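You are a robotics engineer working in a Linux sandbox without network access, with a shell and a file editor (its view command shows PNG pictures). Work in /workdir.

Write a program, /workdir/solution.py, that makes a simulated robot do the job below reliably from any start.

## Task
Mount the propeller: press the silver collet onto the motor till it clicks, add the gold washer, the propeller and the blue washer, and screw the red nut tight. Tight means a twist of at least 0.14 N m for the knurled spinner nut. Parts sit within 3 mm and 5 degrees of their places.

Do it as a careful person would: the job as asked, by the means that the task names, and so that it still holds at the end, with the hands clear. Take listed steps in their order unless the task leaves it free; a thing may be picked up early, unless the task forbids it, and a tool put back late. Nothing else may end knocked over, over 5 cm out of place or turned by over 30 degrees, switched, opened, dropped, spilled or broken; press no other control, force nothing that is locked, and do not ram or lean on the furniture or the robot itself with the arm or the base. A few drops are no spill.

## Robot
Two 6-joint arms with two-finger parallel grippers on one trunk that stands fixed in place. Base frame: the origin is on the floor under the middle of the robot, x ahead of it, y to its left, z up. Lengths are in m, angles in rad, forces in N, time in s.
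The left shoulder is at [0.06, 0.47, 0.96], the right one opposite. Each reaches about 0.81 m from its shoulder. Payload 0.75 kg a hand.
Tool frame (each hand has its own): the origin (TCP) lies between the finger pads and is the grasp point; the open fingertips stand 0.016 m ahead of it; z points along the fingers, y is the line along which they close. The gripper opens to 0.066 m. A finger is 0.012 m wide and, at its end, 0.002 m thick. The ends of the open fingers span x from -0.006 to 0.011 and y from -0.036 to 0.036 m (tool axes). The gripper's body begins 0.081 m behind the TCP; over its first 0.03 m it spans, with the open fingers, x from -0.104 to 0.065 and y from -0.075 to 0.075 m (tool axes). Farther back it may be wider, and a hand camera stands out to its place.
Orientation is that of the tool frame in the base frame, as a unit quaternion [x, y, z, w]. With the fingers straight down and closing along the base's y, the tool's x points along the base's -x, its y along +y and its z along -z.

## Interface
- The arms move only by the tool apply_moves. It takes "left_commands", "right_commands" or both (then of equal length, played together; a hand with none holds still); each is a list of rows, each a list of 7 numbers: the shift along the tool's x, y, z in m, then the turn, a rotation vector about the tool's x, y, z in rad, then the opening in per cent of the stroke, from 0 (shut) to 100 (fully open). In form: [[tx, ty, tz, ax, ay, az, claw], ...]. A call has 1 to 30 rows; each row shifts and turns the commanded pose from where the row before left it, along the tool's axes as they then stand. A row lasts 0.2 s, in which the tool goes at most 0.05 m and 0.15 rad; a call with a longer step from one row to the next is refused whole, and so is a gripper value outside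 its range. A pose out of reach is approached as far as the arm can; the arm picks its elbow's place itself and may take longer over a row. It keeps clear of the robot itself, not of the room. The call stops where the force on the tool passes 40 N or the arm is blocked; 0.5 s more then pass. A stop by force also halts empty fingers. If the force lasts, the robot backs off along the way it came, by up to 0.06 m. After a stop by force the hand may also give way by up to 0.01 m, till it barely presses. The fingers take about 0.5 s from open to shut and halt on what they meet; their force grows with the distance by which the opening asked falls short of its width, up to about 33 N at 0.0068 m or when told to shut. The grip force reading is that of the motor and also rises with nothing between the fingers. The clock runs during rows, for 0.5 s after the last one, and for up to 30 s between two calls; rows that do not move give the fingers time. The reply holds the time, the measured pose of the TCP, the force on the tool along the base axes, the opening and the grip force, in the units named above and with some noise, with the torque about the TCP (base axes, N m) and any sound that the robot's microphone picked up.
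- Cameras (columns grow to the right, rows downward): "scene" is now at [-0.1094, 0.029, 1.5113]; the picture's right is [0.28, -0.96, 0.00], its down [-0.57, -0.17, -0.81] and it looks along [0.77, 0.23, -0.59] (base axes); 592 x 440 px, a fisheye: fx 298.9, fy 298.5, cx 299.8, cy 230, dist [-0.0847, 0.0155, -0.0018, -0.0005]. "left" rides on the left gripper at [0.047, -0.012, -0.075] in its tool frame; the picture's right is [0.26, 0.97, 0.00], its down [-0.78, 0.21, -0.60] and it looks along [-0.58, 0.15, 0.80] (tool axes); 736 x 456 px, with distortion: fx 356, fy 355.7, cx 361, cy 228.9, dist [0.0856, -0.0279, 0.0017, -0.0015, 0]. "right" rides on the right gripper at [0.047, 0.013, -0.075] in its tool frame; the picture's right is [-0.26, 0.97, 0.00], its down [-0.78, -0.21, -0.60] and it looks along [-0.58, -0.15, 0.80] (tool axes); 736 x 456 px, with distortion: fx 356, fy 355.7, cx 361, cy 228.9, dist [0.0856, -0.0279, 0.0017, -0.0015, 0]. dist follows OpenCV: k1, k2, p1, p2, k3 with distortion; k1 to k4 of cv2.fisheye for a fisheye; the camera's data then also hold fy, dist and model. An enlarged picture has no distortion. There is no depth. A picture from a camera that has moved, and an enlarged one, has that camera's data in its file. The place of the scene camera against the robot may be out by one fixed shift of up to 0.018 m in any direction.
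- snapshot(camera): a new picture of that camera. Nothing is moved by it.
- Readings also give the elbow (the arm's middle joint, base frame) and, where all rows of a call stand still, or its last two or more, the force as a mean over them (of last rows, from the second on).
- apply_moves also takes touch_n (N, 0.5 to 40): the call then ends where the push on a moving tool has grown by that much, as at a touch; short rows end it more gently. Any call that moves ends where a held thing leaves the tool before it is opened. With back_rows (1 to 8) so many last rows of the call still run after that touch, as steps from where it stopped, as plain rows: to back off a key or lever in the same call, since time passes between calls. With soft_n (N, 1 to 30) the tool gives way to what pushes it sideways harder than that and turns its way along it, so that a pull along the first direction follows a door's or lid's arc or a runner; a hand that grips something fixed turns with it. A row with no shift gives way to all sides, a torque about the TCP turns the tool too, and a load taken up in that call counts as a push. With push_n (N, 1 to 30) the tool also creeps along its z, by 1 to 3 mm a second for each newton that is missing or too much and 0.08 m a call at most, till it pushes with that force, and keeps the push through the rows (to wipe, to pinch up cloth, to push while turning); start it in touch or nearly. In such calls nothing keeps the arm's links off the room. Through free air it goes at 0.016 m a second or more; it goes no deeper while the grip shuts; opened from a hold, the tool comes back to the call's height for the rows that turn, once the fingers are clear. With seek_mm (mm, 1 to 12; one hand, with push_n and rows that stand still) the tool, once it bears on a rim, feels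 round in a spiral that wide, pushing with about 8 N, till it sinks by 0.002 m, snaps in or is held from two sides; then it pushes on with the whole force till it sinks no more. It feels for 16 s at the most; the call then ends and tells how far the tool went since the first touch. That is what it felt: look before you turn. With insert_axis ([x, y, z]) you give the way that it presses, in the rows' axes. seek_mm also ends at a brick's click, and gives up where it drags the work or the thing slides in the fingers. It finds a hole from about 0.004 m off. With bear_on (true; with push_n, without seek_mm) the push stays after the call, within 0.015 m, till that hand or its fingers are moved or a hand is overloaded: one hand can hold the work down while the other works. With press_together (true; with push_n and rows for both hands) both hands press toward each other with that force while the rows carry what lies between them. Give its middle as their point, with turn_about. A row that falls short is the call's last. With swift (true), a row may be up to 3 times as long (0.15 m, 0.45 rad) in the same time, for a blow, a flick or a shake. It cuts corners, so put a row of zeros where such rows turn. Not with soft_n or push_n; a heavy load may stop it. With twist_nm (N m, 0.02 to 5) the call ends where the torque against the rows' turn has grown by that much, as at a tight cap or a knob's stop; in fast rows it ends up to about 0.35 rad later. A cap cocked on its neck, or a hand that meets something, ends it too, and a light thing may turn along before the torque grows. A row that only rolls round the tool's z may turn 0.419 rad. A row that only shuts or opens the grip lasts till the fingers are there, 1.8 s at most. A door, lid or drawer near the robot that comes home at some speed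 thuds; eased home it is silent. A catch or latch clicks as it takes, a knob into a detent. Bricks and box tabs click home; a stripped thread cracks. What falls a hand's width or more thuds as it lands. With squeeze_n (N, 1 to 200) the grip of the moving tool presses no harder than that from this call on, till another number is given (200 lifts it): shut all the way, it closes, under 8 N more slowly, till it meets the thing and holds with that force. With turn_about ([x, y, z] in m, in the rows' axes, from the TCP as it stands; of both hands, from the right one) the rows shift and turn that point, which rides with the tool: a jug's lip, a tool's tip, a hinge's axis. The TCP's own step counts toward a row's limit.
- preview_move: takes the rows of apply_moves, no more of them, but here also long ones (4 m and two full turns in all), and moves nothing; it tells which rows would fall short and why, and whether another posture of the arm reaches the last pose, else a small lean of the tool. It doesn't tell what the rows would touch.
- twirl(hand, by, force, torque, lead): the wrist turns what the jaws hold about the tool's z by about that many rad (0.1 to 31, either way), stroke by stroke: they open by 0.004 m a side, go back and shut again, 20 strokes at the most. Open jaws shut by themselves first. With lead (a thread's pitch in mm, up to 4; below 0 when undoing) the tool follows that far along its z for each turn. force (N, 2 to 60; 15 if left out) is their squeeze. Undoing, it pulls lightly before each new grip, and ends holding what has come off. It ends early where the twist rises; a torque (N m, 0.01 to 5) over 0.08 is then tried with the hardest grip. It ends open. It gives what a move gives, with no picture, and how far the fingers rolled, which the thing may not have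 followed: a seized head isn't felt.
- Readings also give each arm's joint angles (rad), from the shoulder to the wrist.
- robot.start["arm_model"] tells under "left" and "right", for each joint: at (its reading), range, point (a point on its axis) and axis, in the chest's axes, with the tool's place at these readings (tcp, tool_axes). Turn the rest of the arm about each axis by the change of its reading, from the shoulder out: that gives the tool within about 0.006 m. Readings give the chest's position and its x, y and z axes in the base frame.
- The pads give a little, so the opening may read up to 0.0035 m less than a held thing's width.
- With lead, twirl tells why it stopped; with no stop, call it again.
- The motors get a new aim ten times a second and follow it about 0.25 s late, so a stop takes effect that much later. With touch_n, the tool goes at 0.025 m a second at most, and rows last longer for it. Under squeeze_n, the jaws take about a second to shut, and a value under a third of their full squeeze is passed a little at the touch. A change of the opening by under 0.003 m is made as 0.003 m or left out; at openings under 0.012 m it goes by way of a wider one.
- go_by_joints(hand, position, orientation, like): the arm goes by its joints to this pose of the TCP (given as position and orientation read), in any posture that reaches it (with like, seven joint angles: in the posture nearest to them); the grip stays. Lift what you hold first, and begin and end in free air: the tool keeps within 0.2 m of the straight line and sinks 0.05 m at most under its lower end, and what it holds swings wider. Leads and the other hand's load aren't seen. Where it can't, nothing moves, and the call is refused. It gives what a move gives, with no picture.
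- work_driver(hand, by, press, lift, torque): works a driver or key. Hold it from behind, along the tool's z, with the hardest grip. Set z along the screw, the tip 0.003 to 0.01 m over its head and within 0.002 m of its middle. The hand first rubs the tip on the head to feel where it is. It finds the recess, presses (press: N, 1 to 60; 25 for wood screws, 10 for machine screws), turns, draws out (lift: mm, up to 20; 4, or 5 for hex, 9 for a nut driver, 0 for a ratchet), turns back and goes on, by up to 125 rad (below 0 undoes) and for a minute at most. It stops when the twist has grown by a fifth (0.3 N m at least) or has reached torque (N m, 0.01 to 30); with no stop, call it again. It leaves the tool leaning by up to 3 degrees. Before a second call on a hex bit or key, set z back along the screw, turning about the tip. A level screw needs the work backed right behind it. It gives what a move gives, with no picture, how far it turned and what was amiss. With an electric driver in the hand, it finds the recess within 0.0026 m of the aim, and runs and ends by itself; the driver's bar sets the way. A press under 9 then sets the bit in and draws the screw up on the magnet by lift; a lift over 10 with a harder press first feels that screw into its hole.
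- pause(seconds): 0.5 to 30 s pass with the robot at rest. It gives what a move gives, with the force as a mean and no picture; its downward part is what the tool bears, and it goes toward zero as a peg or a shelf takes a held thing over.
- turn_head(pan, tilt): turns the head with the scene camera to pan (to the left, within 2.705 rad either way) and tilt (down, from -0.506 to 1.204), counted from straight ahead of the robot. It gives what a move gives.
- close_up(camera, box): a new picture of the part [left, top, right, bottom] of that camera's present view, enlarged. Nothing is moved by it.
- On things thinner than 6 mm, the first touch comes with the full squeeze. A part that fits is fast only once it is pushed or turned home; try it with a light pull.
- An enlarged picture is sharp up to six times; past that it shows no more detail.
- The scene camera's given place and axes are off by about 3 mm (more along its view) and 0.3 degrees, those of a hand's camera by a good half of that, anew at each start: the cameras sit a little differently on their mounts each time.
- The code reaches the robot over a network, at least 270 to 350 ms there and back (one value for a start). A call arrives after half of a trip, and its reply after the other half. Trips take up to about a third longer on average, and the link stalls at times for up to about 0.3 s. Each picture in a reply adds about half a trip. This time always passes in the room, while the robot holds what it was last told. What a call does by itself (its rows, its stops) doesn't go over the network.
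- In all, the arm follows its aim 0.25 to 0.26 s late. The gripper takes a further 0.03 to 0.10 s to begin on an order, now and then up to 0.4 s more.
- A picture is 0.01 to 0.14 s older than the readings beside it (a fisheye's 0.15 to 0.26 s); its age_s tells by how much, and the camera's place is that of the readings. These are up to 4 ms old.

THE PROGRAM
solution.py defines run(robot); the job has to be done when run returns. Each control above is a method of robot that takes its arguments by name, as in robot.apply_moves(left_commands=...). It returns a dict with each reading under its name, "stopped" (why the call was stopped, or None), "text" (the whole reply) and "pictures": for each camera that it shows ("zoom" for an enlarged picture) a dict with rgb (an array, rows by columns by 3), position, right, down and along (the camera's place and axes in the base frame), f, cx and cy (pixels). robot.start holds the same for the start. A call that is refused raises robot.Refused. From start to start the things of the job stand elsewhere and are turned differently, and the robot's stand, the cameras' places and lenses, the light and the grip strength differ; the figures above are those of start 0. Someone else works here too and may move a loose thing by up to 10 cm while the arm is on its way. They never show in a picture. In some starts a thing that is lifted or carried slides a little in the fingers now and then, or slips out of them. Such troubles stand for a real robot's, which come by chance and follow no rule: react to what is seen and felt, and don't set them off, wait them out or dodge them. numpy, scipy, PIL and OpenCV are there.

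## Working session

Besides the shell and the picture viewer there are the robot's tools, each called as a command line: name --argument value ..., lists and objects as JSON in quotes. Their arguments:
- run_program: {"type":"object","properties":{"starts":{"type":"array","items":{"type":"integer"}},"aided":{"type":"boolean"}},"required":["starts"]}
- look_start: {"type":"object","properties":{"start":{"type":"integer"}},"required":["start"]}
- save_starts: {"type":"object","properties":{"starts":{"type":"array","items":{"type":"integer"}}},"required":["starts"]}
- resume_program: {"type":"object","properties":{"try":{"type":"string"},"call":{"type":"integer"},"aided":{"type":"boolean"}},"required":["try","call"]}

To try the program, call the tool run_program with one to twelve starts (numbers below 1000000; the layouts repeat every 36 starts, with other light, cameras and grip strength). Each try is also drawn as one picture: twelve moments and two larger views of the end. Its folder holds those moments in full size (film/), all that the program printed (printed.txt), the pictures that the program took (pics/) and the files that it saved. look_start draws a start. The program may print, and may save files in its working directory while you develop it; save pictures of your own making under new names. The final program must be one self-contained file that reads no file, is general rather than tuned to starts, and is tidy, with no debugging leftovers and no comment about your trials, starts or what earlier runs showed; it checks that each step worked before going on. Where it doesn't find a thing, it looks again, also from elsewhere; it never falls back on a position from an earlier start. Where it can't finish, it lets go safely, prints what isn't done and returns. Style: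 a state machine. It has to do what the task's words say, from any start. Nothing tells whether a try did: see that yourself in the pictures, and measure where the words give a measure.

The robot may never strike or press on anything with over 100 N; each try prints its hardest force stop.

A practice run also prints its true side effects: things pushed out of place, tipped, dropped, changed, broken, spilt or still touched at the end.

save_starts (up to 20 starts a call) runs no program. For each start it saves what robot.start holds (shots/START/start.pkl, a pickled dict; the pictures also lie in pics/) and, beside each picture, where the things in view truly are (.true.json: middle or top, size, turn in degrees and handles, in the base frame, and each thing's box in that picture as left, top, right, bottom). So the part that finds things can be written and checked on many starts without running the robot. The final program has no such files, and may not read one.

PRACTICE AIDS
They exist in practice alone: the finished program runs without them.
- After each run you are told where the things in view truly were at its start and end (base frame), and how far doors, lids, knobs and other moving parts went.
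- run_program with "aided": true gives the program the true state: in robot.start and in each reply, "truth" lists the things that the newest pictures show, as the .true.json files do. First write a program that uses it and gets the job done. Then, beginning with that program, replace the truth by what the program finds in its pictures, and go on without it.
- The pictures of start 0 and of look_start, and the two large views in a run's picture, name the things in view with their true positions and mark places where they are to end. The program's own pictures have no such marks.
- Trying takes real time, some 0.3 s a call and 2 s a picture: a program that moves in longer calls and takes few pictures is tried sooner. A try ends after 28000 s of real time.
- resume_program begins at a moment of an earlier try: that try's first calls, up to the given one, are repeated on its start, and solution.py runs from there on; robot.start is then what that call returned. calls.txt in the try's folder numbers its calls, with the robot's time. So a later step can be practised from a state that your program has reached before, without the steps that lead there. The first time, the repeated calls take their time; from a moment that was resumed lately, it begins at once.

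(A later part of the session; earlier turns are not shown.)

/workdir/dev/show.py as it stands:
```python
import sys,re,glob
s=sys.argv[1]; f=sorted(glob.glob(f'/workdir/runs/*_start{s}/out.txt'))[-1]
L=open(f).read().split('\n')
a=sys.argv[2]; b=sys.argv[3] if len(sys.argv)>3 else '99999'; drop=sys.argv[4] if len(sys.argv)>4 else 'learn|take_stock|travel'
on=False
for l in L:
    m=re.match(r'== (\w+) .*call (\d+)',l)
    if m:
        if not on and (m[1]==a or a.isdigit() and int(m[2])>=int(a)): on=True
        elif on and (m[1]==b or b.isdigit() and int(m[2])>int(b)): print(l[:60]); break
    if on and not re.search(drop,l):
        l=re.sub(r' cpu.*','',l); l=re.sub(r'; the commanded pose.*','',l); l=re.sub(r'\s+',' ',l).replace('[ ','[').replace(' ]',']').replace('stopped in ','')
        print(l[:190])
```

```bash
cd /workdir; python3 dev/show.py 194 240 400 'learn|travel|glide|settle|SURVEY|INSPECT|take_stock' | cut -c1-170 | head -70; echo; python3 dev/show.py 199 60 130 'learn|travel|glide|settle|SURVEY|INSPECT|take_stock' | cut -c1-170 | head -30
```

```text
== RELEASE blue washer call 243 clock 627
 [245] grip 36 F [2.2 0.3 -0.6] Tq [0.02, 0.05, 0.04] w 36.2 ff 0.1
== CHECK blue washer call 246 clock 635
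 on_axis blue washer: 449.4 -147.5 135.2 tilt 0.1@-104 sup 0.29 cov 1.00 col 0.89 off seat [0.2 0.4 0.] T[455 -145 135 t0 y-25.0] f028
The blue washer is mounted.
== CHOOSE blue washer call 257 clock 644
 plan red nut cost 3.3 right h 7.5 lean -120 sh -4.0 relay 339.3 -87.9 14.0 tilt 104.0@-144
== PICK red nut call 257 clock 644
 fit[pick] red nut: 590.1 -285.1 13.7 tilt 103.6@-48 sup 0.41 cov 1.00 col 0.85 moved [0.6 0.2 -0.7 -1.1 -0.7 -0.7] T[595 -282 14 t104 y-177.0] f029
 [264] grip 0 F [2.5 1.1 7.7] Tq [-0.16, 0.1, -0.01] w 28.2 ff 32.5
== SET_DOWN red nut call 265 clock 677
 in_fingers red nut: 339.8 -88.0 53.4 tilt 107.6@-144 sup 0.42 cov 1.00 col 1.00 moved(tool) [-0.3 0.4 -1. 0.1 -3.6 -0.2] T[345 -85 53 t107 y82.0] f030
 [273] push -3 F [-3.9 -3.8 6.6] Tq [0.1, 0.03, -0.03] w 28.2 
 [274] grip 42 F [-2.2 -1.2 0.9] Tq [-0.07, 0.11, 0.07] w 42.2 ff 0.2
 tri red nut: 339.0 -87.4 13.7 tilt 104.4@-144 sc 0.43 T[345 -84 14 t104 y89.0] f031
== CHOOSE red nut call 289 clock 734
 plan red nut cost 0.7 right h 8.5 lean -55 sh -3.5 
== PICK red nut call 289 clock 734
 fit[pick] red nut: 339.0 -87.4 13.7 tilt 104.4@-144 sup 0.00 cov 0.00 col 0.00 moved [0. 0. 0. 0. -0. 0.] T[345 -84 14 t104 y89.0] 
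 tri red nut: 339.0 -87.3 13.7 tilt 104.4@-144 sc 0.43 T[345 -84 14 t104 y89.0] f032
== CHOOSE red nut call 307 clock 787
 plan red nut cost 2.7 right h 8.5 lean -55 sh -3.5 
== PICK red nut call 307 clock 787
 fit[pick] red nut: 339.0 -87.3 13.7 tilt 104.4@-144 sup 0.00 cov 0.00 col 0.00 moved [0. 0. 0. 0. -0. 0.] T[345 -84 14 t104 y89.0] 
 tri red nut: 339.0 -87.4 13.6 tilt 104.5@-144 sc 0.44 T[345 -84 14 t104 y89.0] f033
== CHOOSE red nut call 325 clock 840
 plan red nut cost 4.7 right h 8.5 lean -55 sh -3.5 
== PICK red nut call 325 clock 840
 fit[pick] red nut: 339.0 -87.4 13.6 tilt 104.5@-144 sup 0.00 cov 0.00 col 0.00 moved [0. 0. 0. 0. -0. -0.] T[345 -84 14 t104 y89.0] 
 tri red nut: 339.0 -87.3 13.7 tilt 104.5@-144 sc 0.43 T[345 -84 14 t104 y89.0] f034
== CHOOSE red nut call 343 clock 893
 plan red nut cost 0.6 right h 7.5 lean 80 sh -4.0 relay 359.3 12.1 14.0 tilt 104.0@168
== PICK red nut call 343 clock 893
 fit[pick] red nut: 339.2 -87.5 15.2 tilt 104.2@-144 sup 0.46 cov 1.00 col 0.83 moved [0.2 -0.1 1.4 -0.1 0.2 -0.1] T[345 -84 14 t104 y89.0] f035
 [350] grip 0 F [0.4 0.5 4.1] Tq [0.0, 0.02, -0.01] w 28.0 ff 32.0
== SET_DOWN red nut call 351 clock 917
 in_fingers red nut: 358.5 10.6 52.9 tilt 106.4@168 sup 0.48 cov 1.00 col 0.98 moved(tool) [-0.8 0. -0.4 -0. 2.8 0.2] T[364 14 52 t106 y34.0] f036
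 [358] push -3 F [0.5 0.2 6.6] Tq [0.17, -0.15, 0.02] w 28.0 
 [359] grip 42 F [-2.6 -5.2 0.4] Tq [0.11, -0.09, 0.08] w 42.0 ff 0.0
 tri red nut: 360.5 11.2 14.0 tilt 104.5@168 sc 0.45 T[366 14 14 t104 y41.0] f037
== CHOOSE red nut call 374 clock 968
 plan red nut cost 0.3 right h 8.5 lean -50 sh -3.5 
== PICK red nut call 374 clock 968
 fit[pick] red nut: 360.5 11.2 14.0 tilt 104.5@168 sup 0.00 cov 0.00 col 0.00 moved [0. 0. 0. 0. 0. 0.] T[366 14 14 t104 y41.0] 
 tri red nut: 360.4 11.3 14.1 tilt 104.6@168 sc 0.46 T[366 14 14 t104 y41.0] f038
== CHOOSE red nut call 394 clock 1034
 plan red nut cost 1.5 right h 8.5 lean -55 sh -3.5 
== PICK red nut call 394 clock 1034
 fit[pick] red nut: 359.4 11.6 14.0 tilt 104.0@168 sup 0.47 cov 1.00 col 0.82 moved [-1. 0.4 -0.2 0.1 0.6 0.1] T[366 14 14 t104 y41.0] f039
 [408] grip 0 F [-1.6 -4.1 3.3] Tq [0.06, 0.06, 0.13] w 29.0 ff 31.9
== ALIGN red nut call 409 clock 1082 cpu 183 rss 302

== ALIGN silver collet call 62 clock 187
 in_fingers silver collet: 402.7 56.4 167.9 tilt 1.2@-147 sup 0.29 cov 0.99 col 0.78 moved(tool) [2.2 -1.6 -1.5 0.2 -0.7 0.3] T[404 52 167 t1 y75.0] f007
== SEAT silver collet call 67 clock 200
 [70] STOP row 2 (left hand): it sank and bears again, or is held from two sides
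 [70] seek 11s F [2.3 -1.9 -1.4] Tq [-0.02, -0.06, 0.04] w 10.6 | held [1.4 -1.3 113.8] tilt 1.3
 [73] STOP row 2 (left hand): it sank and bears again, or is held from two sides
 [73] seek 16s F [-0.3 -0.7 1.9] Tq [0.06, -0.09, 0.09] w 10.6 | held [1.2 1.3 103.6] tilt 2.1
== PRESS silver collet call 73 clock 236
 [76] push -8 F [0.3 0.4 10.5] Tq [-0.18, -0.01, -0.03] w 10.6 | held [1.2 2. 103.1] tilt 0.2
 [77] push -13 F [3.1 -2.7 14.5] Tq [-0.23, -0.08, -0.01] w 10.6 HEARD snap | held [1. 1.8 102.] tilt 0.2
 [78] push 0 F [1.1 -0.9 0.4] Tq [-0.04, -0.06, 0.03] w 10.6 | held [0.8 2.2 102.2] tilt 0.3
== RELEASE silver collet call 78 clock 243
 [79] grip 24 F [-2. -0.2 -0.2] Tq [0.0, -0.07, 0.12] w 23.8 ff 0.1
== CHECK silver collet call 80 clock 247
 on_axis silver collet: 404.0 58.9 126.4 tilt 0.2@92 sup 0.24 cov 1.00 col 0.82 off seat [0.1 -0.1 0.4] T[405 55 126 t0 y77.0] f008
The silver collet is mounted.
== CHOOSE silver collet call 91 clock 257
 plan gold washer cost 0.0 left h 8.5 lean -35 sh 0.0 
== PICK gold washer call 91 clock 257
 fit[pick] gold washer: 474.6 161.3 6.7 tilt 0.3@83 sup 0.05 cov 0.03 col 0.00 moved [-0.7 1.2 -0.1 -0.2 -0. 0.] T[465 208 7 t0 y113.0] f009
 tri gold washer: 462.8 212.3 6.8 tilt 0.1@36 sc 0.57 T[465 208 7 t0 y113.0] f010
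== CHOOSE gold washer call 109 clock 301
 plan gold washer cost 0.0 left h 8.5 lean -35 sh 0.0 
== PICK gold washer call 109 clock 301
 fit[pick] gold washer: 463.1 212.3 5.8 tilt 0.3@-154 sup 0.54 cov 1.00 col 0.07 moved [0.3 -0. -1. 0.2 -0.3 0.] T[465 208 7 t0 y113.0] f011
 tri gold washer: 462.8 212.2 6.8 tilt 0.2@68 sc 0.56 T[465 208 7 t0 y113.0] f012
== CHOOSE gold washer call 126 clock 337
 plan gold washer cost 0.0 left h 8.5 lean -35 sh 0.0 
== PICK gold washer call 126 clock 337
 fit[pick] gold washer: 462.6 212.5 5.8 tilt 0.1@-68 sup 0.56 cov 1.00 col 1.00 moved [-0.3 0.3 -1. 0.3 -0. -0.] T[465 208 7 t0 y113.0] f013
```

```bash
cd /workdir; ls runs/022_start194 | grep -v ck_ | head -70 | tr '\n' ' '; ls runs/022_start194/pics | sed -n '100,140p' | tr '\n' ' '; cat src/60_eyes.py; grep -n "convincing" -B3 -A8 src/30_shapes.py | head -80; cat src/25_hand.py
```

```text
calls.pkl calls.txt f001_tri_silver.jpg f002_tri_gold.jpg f003_tri_propeller.jpg f004_tri_blue.jpg f005_tri_red.jpg f007_held_silver.jpg f008_tri_silver.jpg f009_held_silver.jpg f010_axis_silver.jpg f012_held_gold.jpg f013_held_gold.jpg f014_axis_gold.jpg f016_tri_red.jpg f018_held_propeller.jpg f019_held_propeller.jpg f020_axis_propeller.jpg f022_held_blue.jpg f023_held_blue.jpg f024_held_blue.jpg f025_held_blue.jpg f026_held_blue.jpg f027_held_blue.jpg f028_axis_blue.jpg f030_held_red.jpg f031_tri_red.jpg f032_tri_red.jpg f033_tri_red.jpg f034_tri_red.jpg f036_held_red.jpg f037_tri_red.jpg f038_tri_red.jpg f040_held_red.jpg f041_axis_red.jpg f042_axis_red.jpg f043_axis_red.jpg f044_axis_red.jpg f045_axis_red.jpg film film.png out.txt pics printed.txt solution.py 118_zoom.png 132_zoom.json 132_zoom.png 133_zoom.json 133_zoom.png 134_zoom.json 134_zoom.png 135_zoom.json 135_zoom.png 136_zoom.json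 136_zoom.png 137_zoom.json 137_zoom.png 139_zoom.json 139_zoom.png 140_zoom.json 140_zoom.png 141_zoom.json 141_zoom.png 144_right.json 144_right.png 145_zoom.json 145_zoom.png 152_right.json 152_right.png 153_zoom.json 153_zoom.png 154_zoom.json 154_zoom.png 158_right.json 158_right.png 159_zoom.json 159_zoom.png 160_zoom.json 160_zoom.png 170_zoom.json 170_zoom.png 171_zoom.json 171_zoom.png 172_zoom.json 172_zoom.png 

# ---------------------------------------------------------------- looking

class Eyes:
    """Takes pictures and gives them their true camera poses."""

    TILE = 98

    def __init__(self, robot):
        self.robot = robot
        robot.turn_head(pan=0.1, tilt=0.85)
        robot.pause(seconds=0.5)
        self.woods, self.corrections = {}, {"scene": np.eye(4)}
        self.wide = self.snapshot("scene")
        self.map = None

    def snapshot(self, camera):
        view = View.of(self.robot.snapshot(camera=camera)["pictures"][camera])
        view.wood = view.find_wood()
        if view.wood is None:
            view.wood = self.woods.get(camera, TYPICAL_WOOD)
        self.woods[camera] = view.wood
        return view

    def close_up(self, camera, wide, centre, size):
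        size = np.array(size, float)
        low = np.clip(centre - size / 2, 0, np.array(wide.rgb.shape[1::-1]) - size)
        reply = self.robot.close_up(camera=camera, box=[*low.tolist(), *(low + size).tolist()])
        view = View.of(reply["pictures"]["zoom"])
        view.pose, view.wood = self.corrections[camera] @ view.pose, self.woods[camera]
        return view

    def survey(self):
        """Map the bench anew with the head camera."""
        pixels = self.wide.project(grid([0.22, 0.45, 0.72], [-0.45, 0.05, 0.58], [BENCH_Z]))
        low, high = pixels.min(0) + self.TILE / 2, pixels.max(0) - self.TILE / 2
        centres = grid(np.linspace(low[0], high[0], 4), np.linspace(low[1], high[1], 2))
        tiles = [self.close_up("scene", self.wide, c, (self.TILE, self.TILE)) for c in centres]
        woods = [w for w in (tile.find_wood() for tile in tiles) if w is not None]
        if woods:
            self.woods["scene"] = np.median(woods, 0)
        for tile in tiles:
            tile.wood = self.woods["scene"]
        self.map = BenchMap(tiles)

    def correct_head(self, step):
        self.corrections["scene"] = nudged(self.map.camera, step) @ inverse(self.map.camera)
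        for view in (self.wide, *self.map.tiles):
            view.pose = self.corrections["scene"] @ view.pose
        self.map = BenchMap(self.map.tiles)

    def from_head(self, point, arm=None):
        """An enlarged picture of the point; the given arm's hand may be in the way."""
        view = self.close_up("scene", self.wide, self.wide.project(point), (self.TILE, self.TILE))
        view.hand = arm and (arm.pose, arm.width)
        return view

    def around_hand(self, arm):
        """A picture of the hand camera.  If it shows enough bench, the arm's model learns from it."""
        view = self.snapshot(arm.side)
        read = view.pose
        arm.angles = solve(arm.shoulder, read @ inverse(arm.model.mount))
        view.pose = arm.model.camera(arm.angles)
        view.placed = bool(self.map.place(view, False) or self.map.place(view, True))
        if view.placed:
            arm.model.learn(arm.angles, view.pose)
        self.corrections[arm.side] = view.pose @ inverse(read)
        view.hand = (arm.pose, arm.width)
        return view

    def from_hand(self, arm, point, breadth=0.11):
        """An enlarged picture of the point, about so wide there."""
        wide = self.around_hand(arm)
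        size = np.clip(breadth / wide.pixel_size(point), 150, 600)
        view = self.close_up(arm.side, wide, wide.project(point), (size, 0.62 * size))
        view.hand, view.placed = wide.hand, wide.placed
        return view
226-        return self.support * self.coverage ** 2 * (0.2 + self.colour)
227-
228-    @property
229:    def convincing(self):
230-        return self.support > 0.1 and self.colour > 0.2
231-
232-
233-def leeway(shift, turn, axes=np.eye(3)):
234-    """How far a pose may be off: shifts (mm) and turns (degrees) along the given axes."""
235-    spread = np.zeros((6, 6))
236-    spread[:3, :3] = axes * np.asarray(shift) * MM
237-    spread[3:, 3:] = axes * np.asarray(turn) * DEG


# ---------------------------------------------------------------- the shape of a hand

# The hand's body as boxes in the tool frame: the lowest and the highest corner of each.
BODY = np.array([
    [(-28, -48, -80), (28, 48, -40)], [(-39, -76, -104), (18, 76, -78)],
    [(18, -25, -112), (65, 25, -73)], [(-103, -22, -139), (-39, 22, -91)],
    [(-117, -22, -139), (-103, 22, -112)], [(-40, -45, -160), (40, 45, -104)],
    [(-35, -35, -235), (35, 35, -160)]], np.float32) * MM
BODY_CORNERS = np.vstack([grid(*box.T) for box in BODY])
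FINGERTIPS = grid([0.5 * MM, 6.5 * MM], [-0.5, 0.5], [16 * MM])
PINCH = np.array([3.0, 0.0, 10.5]) * MM


def finger_gap(points, shut, opened):
    """Distance of points in the tool frame from the fingers, between these two openings."""
    x, y, back = points[..., 0], np.abs(points[..., 1]), 16 * MM - points[..., 2]
    return np.max([-back, back - 60 * MM, 0.92 * (0.5 * MM - 0.41 * back - x),
                   x - 6.5 * MM - 0.22 * back, shut / 2 - 1.1 * MM + 0.1 * back - y,
                   0.92 * (y - opened / 2 - 1 * MM - 0.42 * back)], 0)


def body_gap(points):
    """Distance of points in the tool frame from the hand's body."""
    x, y, z = np.moveaxis(points, -1, 0)
    gap = np.inf
    for low, high in BODY:
        outside = [np.maximum(low[k] - c, c - high[k]) for k, c in enumerate((x, y, z))]
        gap = np.minimum(gap, np.maximum(np.maximum(outside[0], outside[1]), outside[2]))
    return gap


def in_frames(poses, points):
    """The points as seen from each of a stack of poses."""
    return np.float32(points - poses[..., None, :3, 3]) @ np.float32(poses[..., :3, :3])
```

```bash
cd /workdir; ls runs/022_start194/pics | awk -F_ '$1>285 && $1<312' | grep png | tr '\n' ' '; python3 dev/show.py 194 289 300 | cut -c1-200; python3 - <<'E'
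import cv2,glob,numpy as np
fs=[f for f in sorted(glob.glob('/workdir/runs/022_start194/pics/*.png')) if 289<int(f.split('/')[-1].split('_')[0])<296]
print(fs)
ims=[cv2.resize(cv2.imread(f),(580,360)) for f in fs[:2]]+[cv2.imread('/workdir/runs/022_start199/f011_pick_gold.jpg')]
cv2.imwrite('/workdir/v/a.png',np.hstack(ims))
E
```

```text
288_zoom.png 289_zoom.png 290_zoom.png 291_zoom.png 292_zoom.png 293_zoom.png 294_zoom.png 295_zoom.png 296_zoom.png 300_right.png 301_zoom.png 308_right.png 309_zoom.png 310_zoom.png == CHOOSE red nut call 289 clock 734
 plan red nut cost 0.7 right h 8.5 lean -55 sh -3.5 
== PICK red nut call 289 clock 734
 fit[pick] red nut: 339.0 -87.4 13.7 tilt 104.4@-144 sup 0.00 cov 0.00 col 0.00 moved [0. 0. 0. 0. -0. 0.] T[345 -84 14 t104 y89.0] 
== SURVEY red nut call 293 clock 751
== INSPECT red nut call 303 clock 765 cpu 134 rss 302
['/workdir/runs/022_start194/pics/290_zoom.png', '/workdir/runs/022_start194/pics/291_zoom.png', '/workdir/runs/022_start194/pics/292_zoom.png', '/workdir/runs/022_start194/pics/293_zoom.png', '/workdir/runs/022_start194/pics/294_zoom.png', '/workdir/runs/022_start194/pics/295_zoom.png']
```

View /workdir/v/a.png

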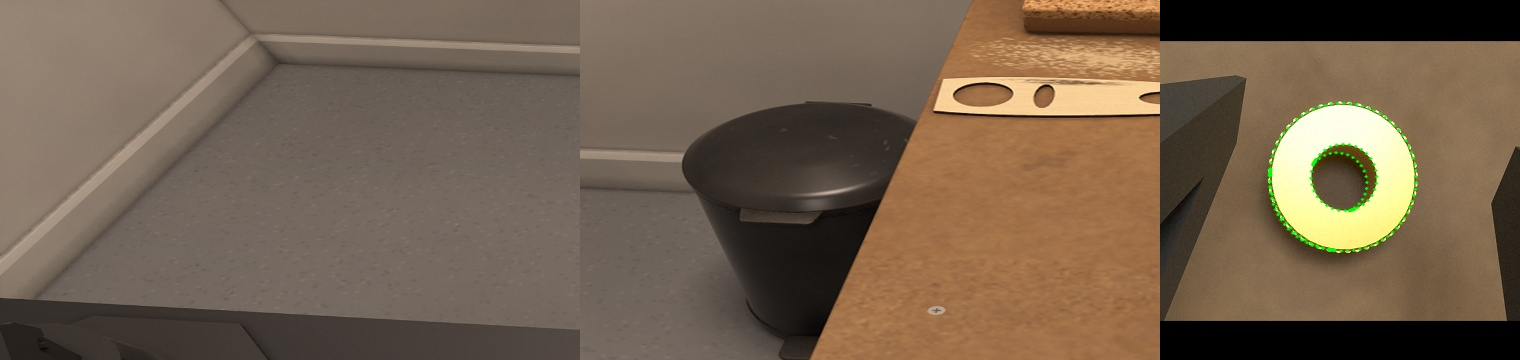

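```bash
cd /workdir; sed -n '288,296p' runs/022_start194/calls.txt | cut -c1-150; ls runs/022_start194/pics | grep 'right.png' | tr '\n' ' '; sed -n 195,275p src/30_shapes.py
```

```text
288 734.7 s snapshot
289 735.7 s close_up
290 746.2 s apply_moves
291 750.9 s apply_moves
292 751.2 s snapshot
293 752.3 s close_up
294 759.8 s apply_moves
295 764.7 s apply_moves
296 765.1 s close_up
000_right.png 033_right.png 036_right.png 039_right.png 042_right.png 048_right.png 053_right.png 057_right.png 061_right.png 064_right.png 069_right.png 079_right.png 102_right.png 107_right.png 116_right.png 144_right.png 152_right.png 158_right.png 180_right.png 195_right.png 199_right.png 212_right.png 219_right.png 238_right.png 245_right.png 252_right.png 258_right.png 268_right.png 272_right.png 280_right.png 300_right.png 308_right.png 329_right.png 334_right.png 349_right.png 353_right.png 368_right.png 372_right.png 387_right.png 390_right.png 398_right.png 426_right.png 447_right.png 460_right.png 482_right.png 505_right.png 521_right.png             slots = draws @ (self.jacobian @ spread).T / spacing + self.SAMPLES / 2 + 1
            score = smooth[index, np.clip(slots, 0, self.SAMPLES + 1).astype(int)].mean(1)
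            best, scale = draws[np.argmax(score - 0.003 * (draws ** 2).sum(1))], scale / 2
        return spread @ best

    def nearest(self):
        """For each outline point the offset of the most likely edge, and its weight."""
        s, index = self.strength, np.arange(len(self.strength))
        peak = np.zeros_like(s)
        peak[:, 1:-1] = s[:, 1:-1] * (s[:, 1:-1] >= s[:, :-2]) * (s[:, 1:-1] > s[:, 2:])
        closeness = 1 / (1 + (self.offsets / (2.5 * self.noise[:, None])) ** 2)
        k = np.clip(np.argmax(peak ** 2 * closeness, 1), 1, self.SAMPLES - 2)
        before, at, after = s[index, k - 1], s[index, k], s[index, k + 1]
        part = np.clip(0.5 * (before - after) / np.minimum(before - 2 * at + after, -1e-6), -1, 1)
        offset = self.offsets[k] + part * (self.offsets[1] - self.offsets[0])
        weight = np.clip(peak[index, k] / 0.5, 0, 1) ** 2 / (1 + (offset / (1.5 * self.noise)) ** 2)
        return offset, weight


@dataclass
class Fit:
    """A pose, with how strong the edges along its outline are, what share of the outline has an
    edge at all, and how well the colours agree."""

    pose: np.ndarray
    support: float = 0.0
    coverage: float = 0.0
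    colour: float = 0.0

    @property
    def score(self):
        return self.support * self.coverage ** 2 * (0.2 + self.colour)

    @property
    def convincing(self):
        return self.support > 0.1 and self.colour > 0.2


def leeway(shift, turn, axes=np.eye(3)):
    """How far a pose may be off: shifts (mm) and turns (degrees) along the given axes."""
    spread = np.zeros((6, 6))
    spread[:3, :3] = axes * np.asarray(shift) * MM
    spread[3:, 3:] = axes * np.asarray(turn) * DEG
    return spread


def fit(views, shape, pose, spread, others=(), reach=3 * MM):
    """The pose near the given one at which the shape's outline lies on edges in the views."""
    views = [v for v in views if v.contains(v.project(apply(pose, shape.middle)), -30)]
    rng = np.random.default_rng(0)
    axis = pose[:3, 2]
    spread = spread.copy()
    spread[3:] -= np.outer(axis, axis @ spread[3:])
    spread[:3] -= np.cross(spread[3:].T, axis * shape.middle[2]).T
    start, found = pose, np.zeros(6)
    for stage in range(7):
        edges = Edges(views, shape, pose, reach if stage < 1 else 1.5 * MM, others)
        if len(edges.strength) < 12:
            return Fit(start)
        if stage < 2:
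            scale = min(1.0, 0.6 * edges.offsets[-1] / norm(edges.jacobian @ spread).mean())
            found += np.linalg.pinv(spread) @ edges.best_step(spread * scale, rng)
        else:
            offset, weight = edges.nearest()
            rows = edges.jacobian @ spread / edges.noise[:, None]
            weighted = 0.2 * rows.T * weight
            found += np.linalg.solve(weighted @ rows + np.eye(6),
                                     weighted @ (offset / edges.noise) - found)
        pose = nudged(start, spread @ found)
    return judge(views, shape, pose, others)


def judge(views, shape, pose, others=()):
    """How well the views bear out the shape at this very pose."""
    strength = Edges(views, shape, pose, 3 * MM, others).strength
    if len(strength) < 12:
        return Fit(pose)
    middle = Edges.SAMPLES // 2
    along = strength[:, middle - 1:middle + 2].max(1)
    colour = max(colour_score(view, shape, pose, UNMOVED, others)[0] for view in views)
    return Fit(pose, along.mean() - strength.mean(), np.mean(along > 0.25), colour)
```

```bash
cd /workdir; python3 - <<'E'
import cv2,glob,numpy as np
d='/workdir/runs/022_start194/pics/'
ims=[cv2.resize(cv2.imread(d+f),(580,360)) for f in ('329_right.png','334_right.png','335_zoom.png')]
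cv2.imwrite('/workdir/v/a.png',np.hstack(ims))
E
```

```text
(no output)
```

View /workdir/v/a.png

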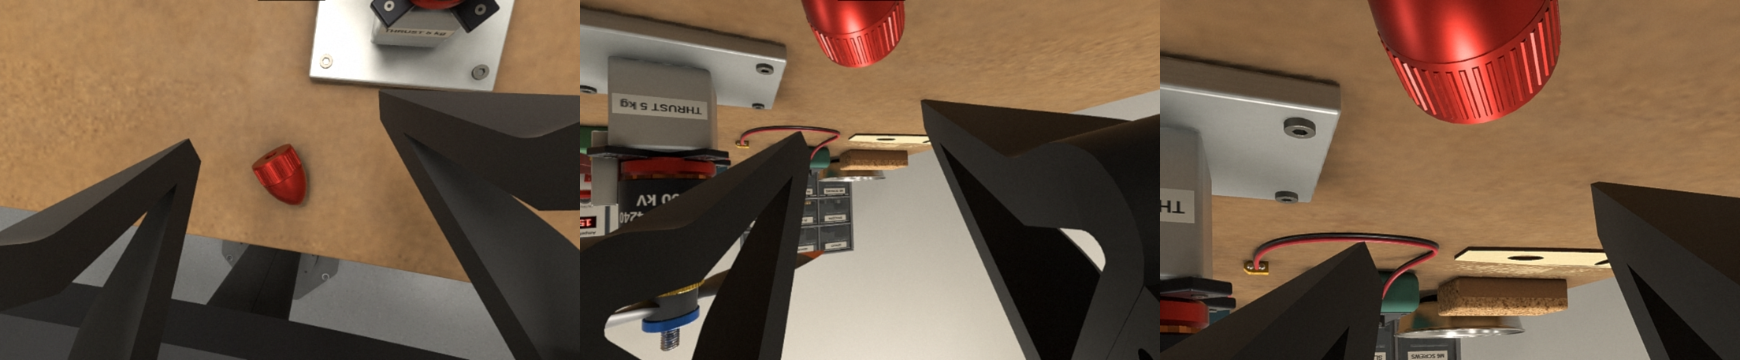

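```bash
cd /workdir; sed -n '/^def in_fingers/,$p' src/38_search.py; cat src/35_parts.py; cat src/10_geometry.py; grep -n "def contains" -A6 src/20_view.py
```

```text
def in_fingers(views, shape, pose, tool, others):
    """The pose of a held part, which may have slid or swung from the expected one."""
    middle = apply(pose, shape.middle)
    coarse = [view.reduced(0.45 * MM, middle) for view in views]
    shifts = grid(span(10 * MM, MM), [0], span(10 * MM, MM)) @ tool[:3, :3].T
    starts = []
    for swing in span(48 * DEG, 6 * DEG):
        swung = turned(pose, swing * tool[:3, 1], apply(tool, PINCH))
        scores = sum(scan(view, shape, swung, shifts, others) for view in coarse)
        starts.append((scores.max(), shifted(swung, shifts[scores.argmax()])))
    starts.sort(key=lambda entry: -entry[0])
    spread = leeway((2.5, 0.8, 2.5), (1.5, 5, 1.5), tool[:3, :3])
    expected = fit(views, shape, pose, spread, others)
    slid = max((fit(views, shape, start, spread, others) for _, start in starts[:2]), key=lambda f: f.score)
    return slid if slid.score > 1.15 * expected.score else expected


def on_axis(views, shape, seat, rise, others):
    """The pose of a part that sits on its seat, or up to `rise` above it."""
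    if shape is PROPELLER:
        seat = max(seat @ np.array(RESTING[shape]),
                   key=lambda pose: colour_score(views[0], shape, pose, UNMOVED)[0])
    coarse = [view.reduced(0.45 * MM, seat[:3, 3]) for view in views]
    heights = np.arange(-MM, rise, MM)
    scores = [sum(scan(view, shape, shifted(seat, height * UP), UNMOVED, others)[0]
                  for view in coarse) for height in heights]
    starts = (seat, shifted(seat, heights[np.argmax(scores)] * UP))
    return max((fit(views, shape, start, leeway((0.4, 0.4, 1.5), 1.5), others) for start in starts),
               key=lambda f: f.score)


def washer(name, colour, bore, radius, height, marks=None):
    corners = [(bore, 0), (radius, 0), (radius, height), (bore, height), (bore, 0)]
    return Shape(name, colour, [(*c, i < 4) for i, c in enumerate(corners)], marks)


COLLET = Shape("silver collet", "shiny", [
    (3.2, 14, 0), (3.2, 0, 1), (8.5, 0, 1), (8.5, 5, 1), (6, 5, 1), (6, 16, 1), (3.85, 18, 0),
    (3.85, 47, 0), (2.9, 48, 1), (0, 48, 0), (0, 14, 0)])
GOLD = washer("gold washer", "gold", 6.3, 14, 13)
PROPELLER = washer("propeller", "grey", 4.3, 11, 12, {
    "grey": [(x * s, y, 6) for s in (-1, 1) for x in range(25, 96, 10) for y in (-3, 3)],
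    "orange": [(x * s, 0, 6) for s in (-1, 1) for x in (110, 114, 118, 122)]})
PEG_SEAT = 19 * MM
BLUE = washer("blue washer", "blue", 4.3, 12, 5)
NUT = Shape("red nut", "red", [
    (4, 14, 0), (4, 0, 1), (15, 0, 1), (15, 14, 1), (14.5, 18, 0), (13.2, 23, 0), (11, 28, 0),
    (8, 33, 0), (4.5, 37, 0), (2, 38.7, 0), (0, 39, 0), (0, 14, 0)])
MOTOR = Shape("motor", "black", [
    (0, 62, 0), (21, 62, 1), (21, 91.3, 0), (20.5, 92, 1), (20.5, 94.3, 1), (9, 100.5, 0),
    (7, 100.5, 1), (7, 102, 1), (3, 102, 0), (3, 117, 1), (2, 118, 1), (0, 118, 0)], {
    "red": [(x, y, 99) for x in (-10, 10) for y in (-10, 10)] + [(-22, y, 58) for y in (-6, 0, 6)],
    "silver": [(x, y, 8) for x in (-35, -15, 5) for y in (-48, -36, 36, 48)]})


# ---------------------------------------------------------------- geometry

def unit(v):
    v = np.asarray(v, float)
    return v / (np.linalg.norm(v, axis=-1, keepdims=True) + 1e-12)


def norm(v):
    return np.linalg.norm(v, axis=-1)


def wrap(angle):
    return (angle + np.pi) % (2 * np.pi) - np.pi


def rot(vector):
    return Rotation.from_rotvec(vector).as_matrix()


def rotvec(matrix):
    return Rotation.from_matrix(matrix).as_rotvec()


def frame(position=(0.0, 0.0, 0.0), axes=np.eye(3)):
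    """Pose, or stack of poses, from positions and rotation matrices."""
    position, axes = np.asarray(position, float), np.asarray(axes, float)
    pose = np.zeros(np.broadcast_shapes(position.shape[:-1], axes.shape[:-2]) + (4, 4))
    pose[..., :3, :3], pose[..., :3, 3], pose[..., 3, 3] = axes, position, 1.0
    return pose


def spin(axis, angle):
    """Pose, or stack of poses, that turns about the x, y or z axis (0, 1, 2)."""
    angle = np.asarray(angle, float)
    pose = np.broadcast_to(np.eye(4), angle.shape + (4, 4)).copy()
    i, j = (axis + 1) % 3, (axis + 2) % 3
    pose[..., i, i] = pose[..., j, j] = np.cos(angle)
    pose[..., j, i], pose[..., i, j] = np.sin(angle), -np.sin(angle)
    return pose


def inverse(pose):
    axes = np.swapaxes(pose[..., :3, :3], -1, -2)
    return frame(-(axes @ pose[..., :3, 3:])[..., 0], axes)


def apply(pose, points):
    return np.asarray(points) @ pose[:3, :3].T + pose[:3, 3]


def shifted(pose, shift):
    return frame(pose[..., :3, 3] + shift, pose[..., :3, :3])


def nudged(pose, step):
    """The pose shifted by step[:3] and turned about its own origin by step[3:], in base axes."""
    return frame(pose[:3, 3] + step[:3], rot(step[3:]) @ pose[:3, :3])


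def difference(pose, other):
    """The step that nudges `other` onto `pose`."""
    return np.r_[pose[:3, 3] - other[:3, 3], rotvec(pose[:3, :3] @ other[:3, :3].T)]


def angle_between(a, b):
    return np.arccos(np.clip(np.sum(unit(a) * unit(b), -1), -1, 1))


def grid(*ranges):
    return np.stack(np.meshgrid(*ranges, indexing="ij"), -1).reshape(-1, len(ranges))


def span(half, step):
    count = int(round(half / step))
    return step * np.arange(-count, count + 1)
48:    def contains(self, pixels, margin=2):
49-        height, width = self.rgb.shape[:2]
50-        return ((pixels >= margin) & (pixels < (width - margin, height - margin))).all(-1)
51-
52-    def off_centre(self, point):
53-        return np.abs(self.project(point) / self.rgb.shape[1::-1] - 0.5).max()
54-
```

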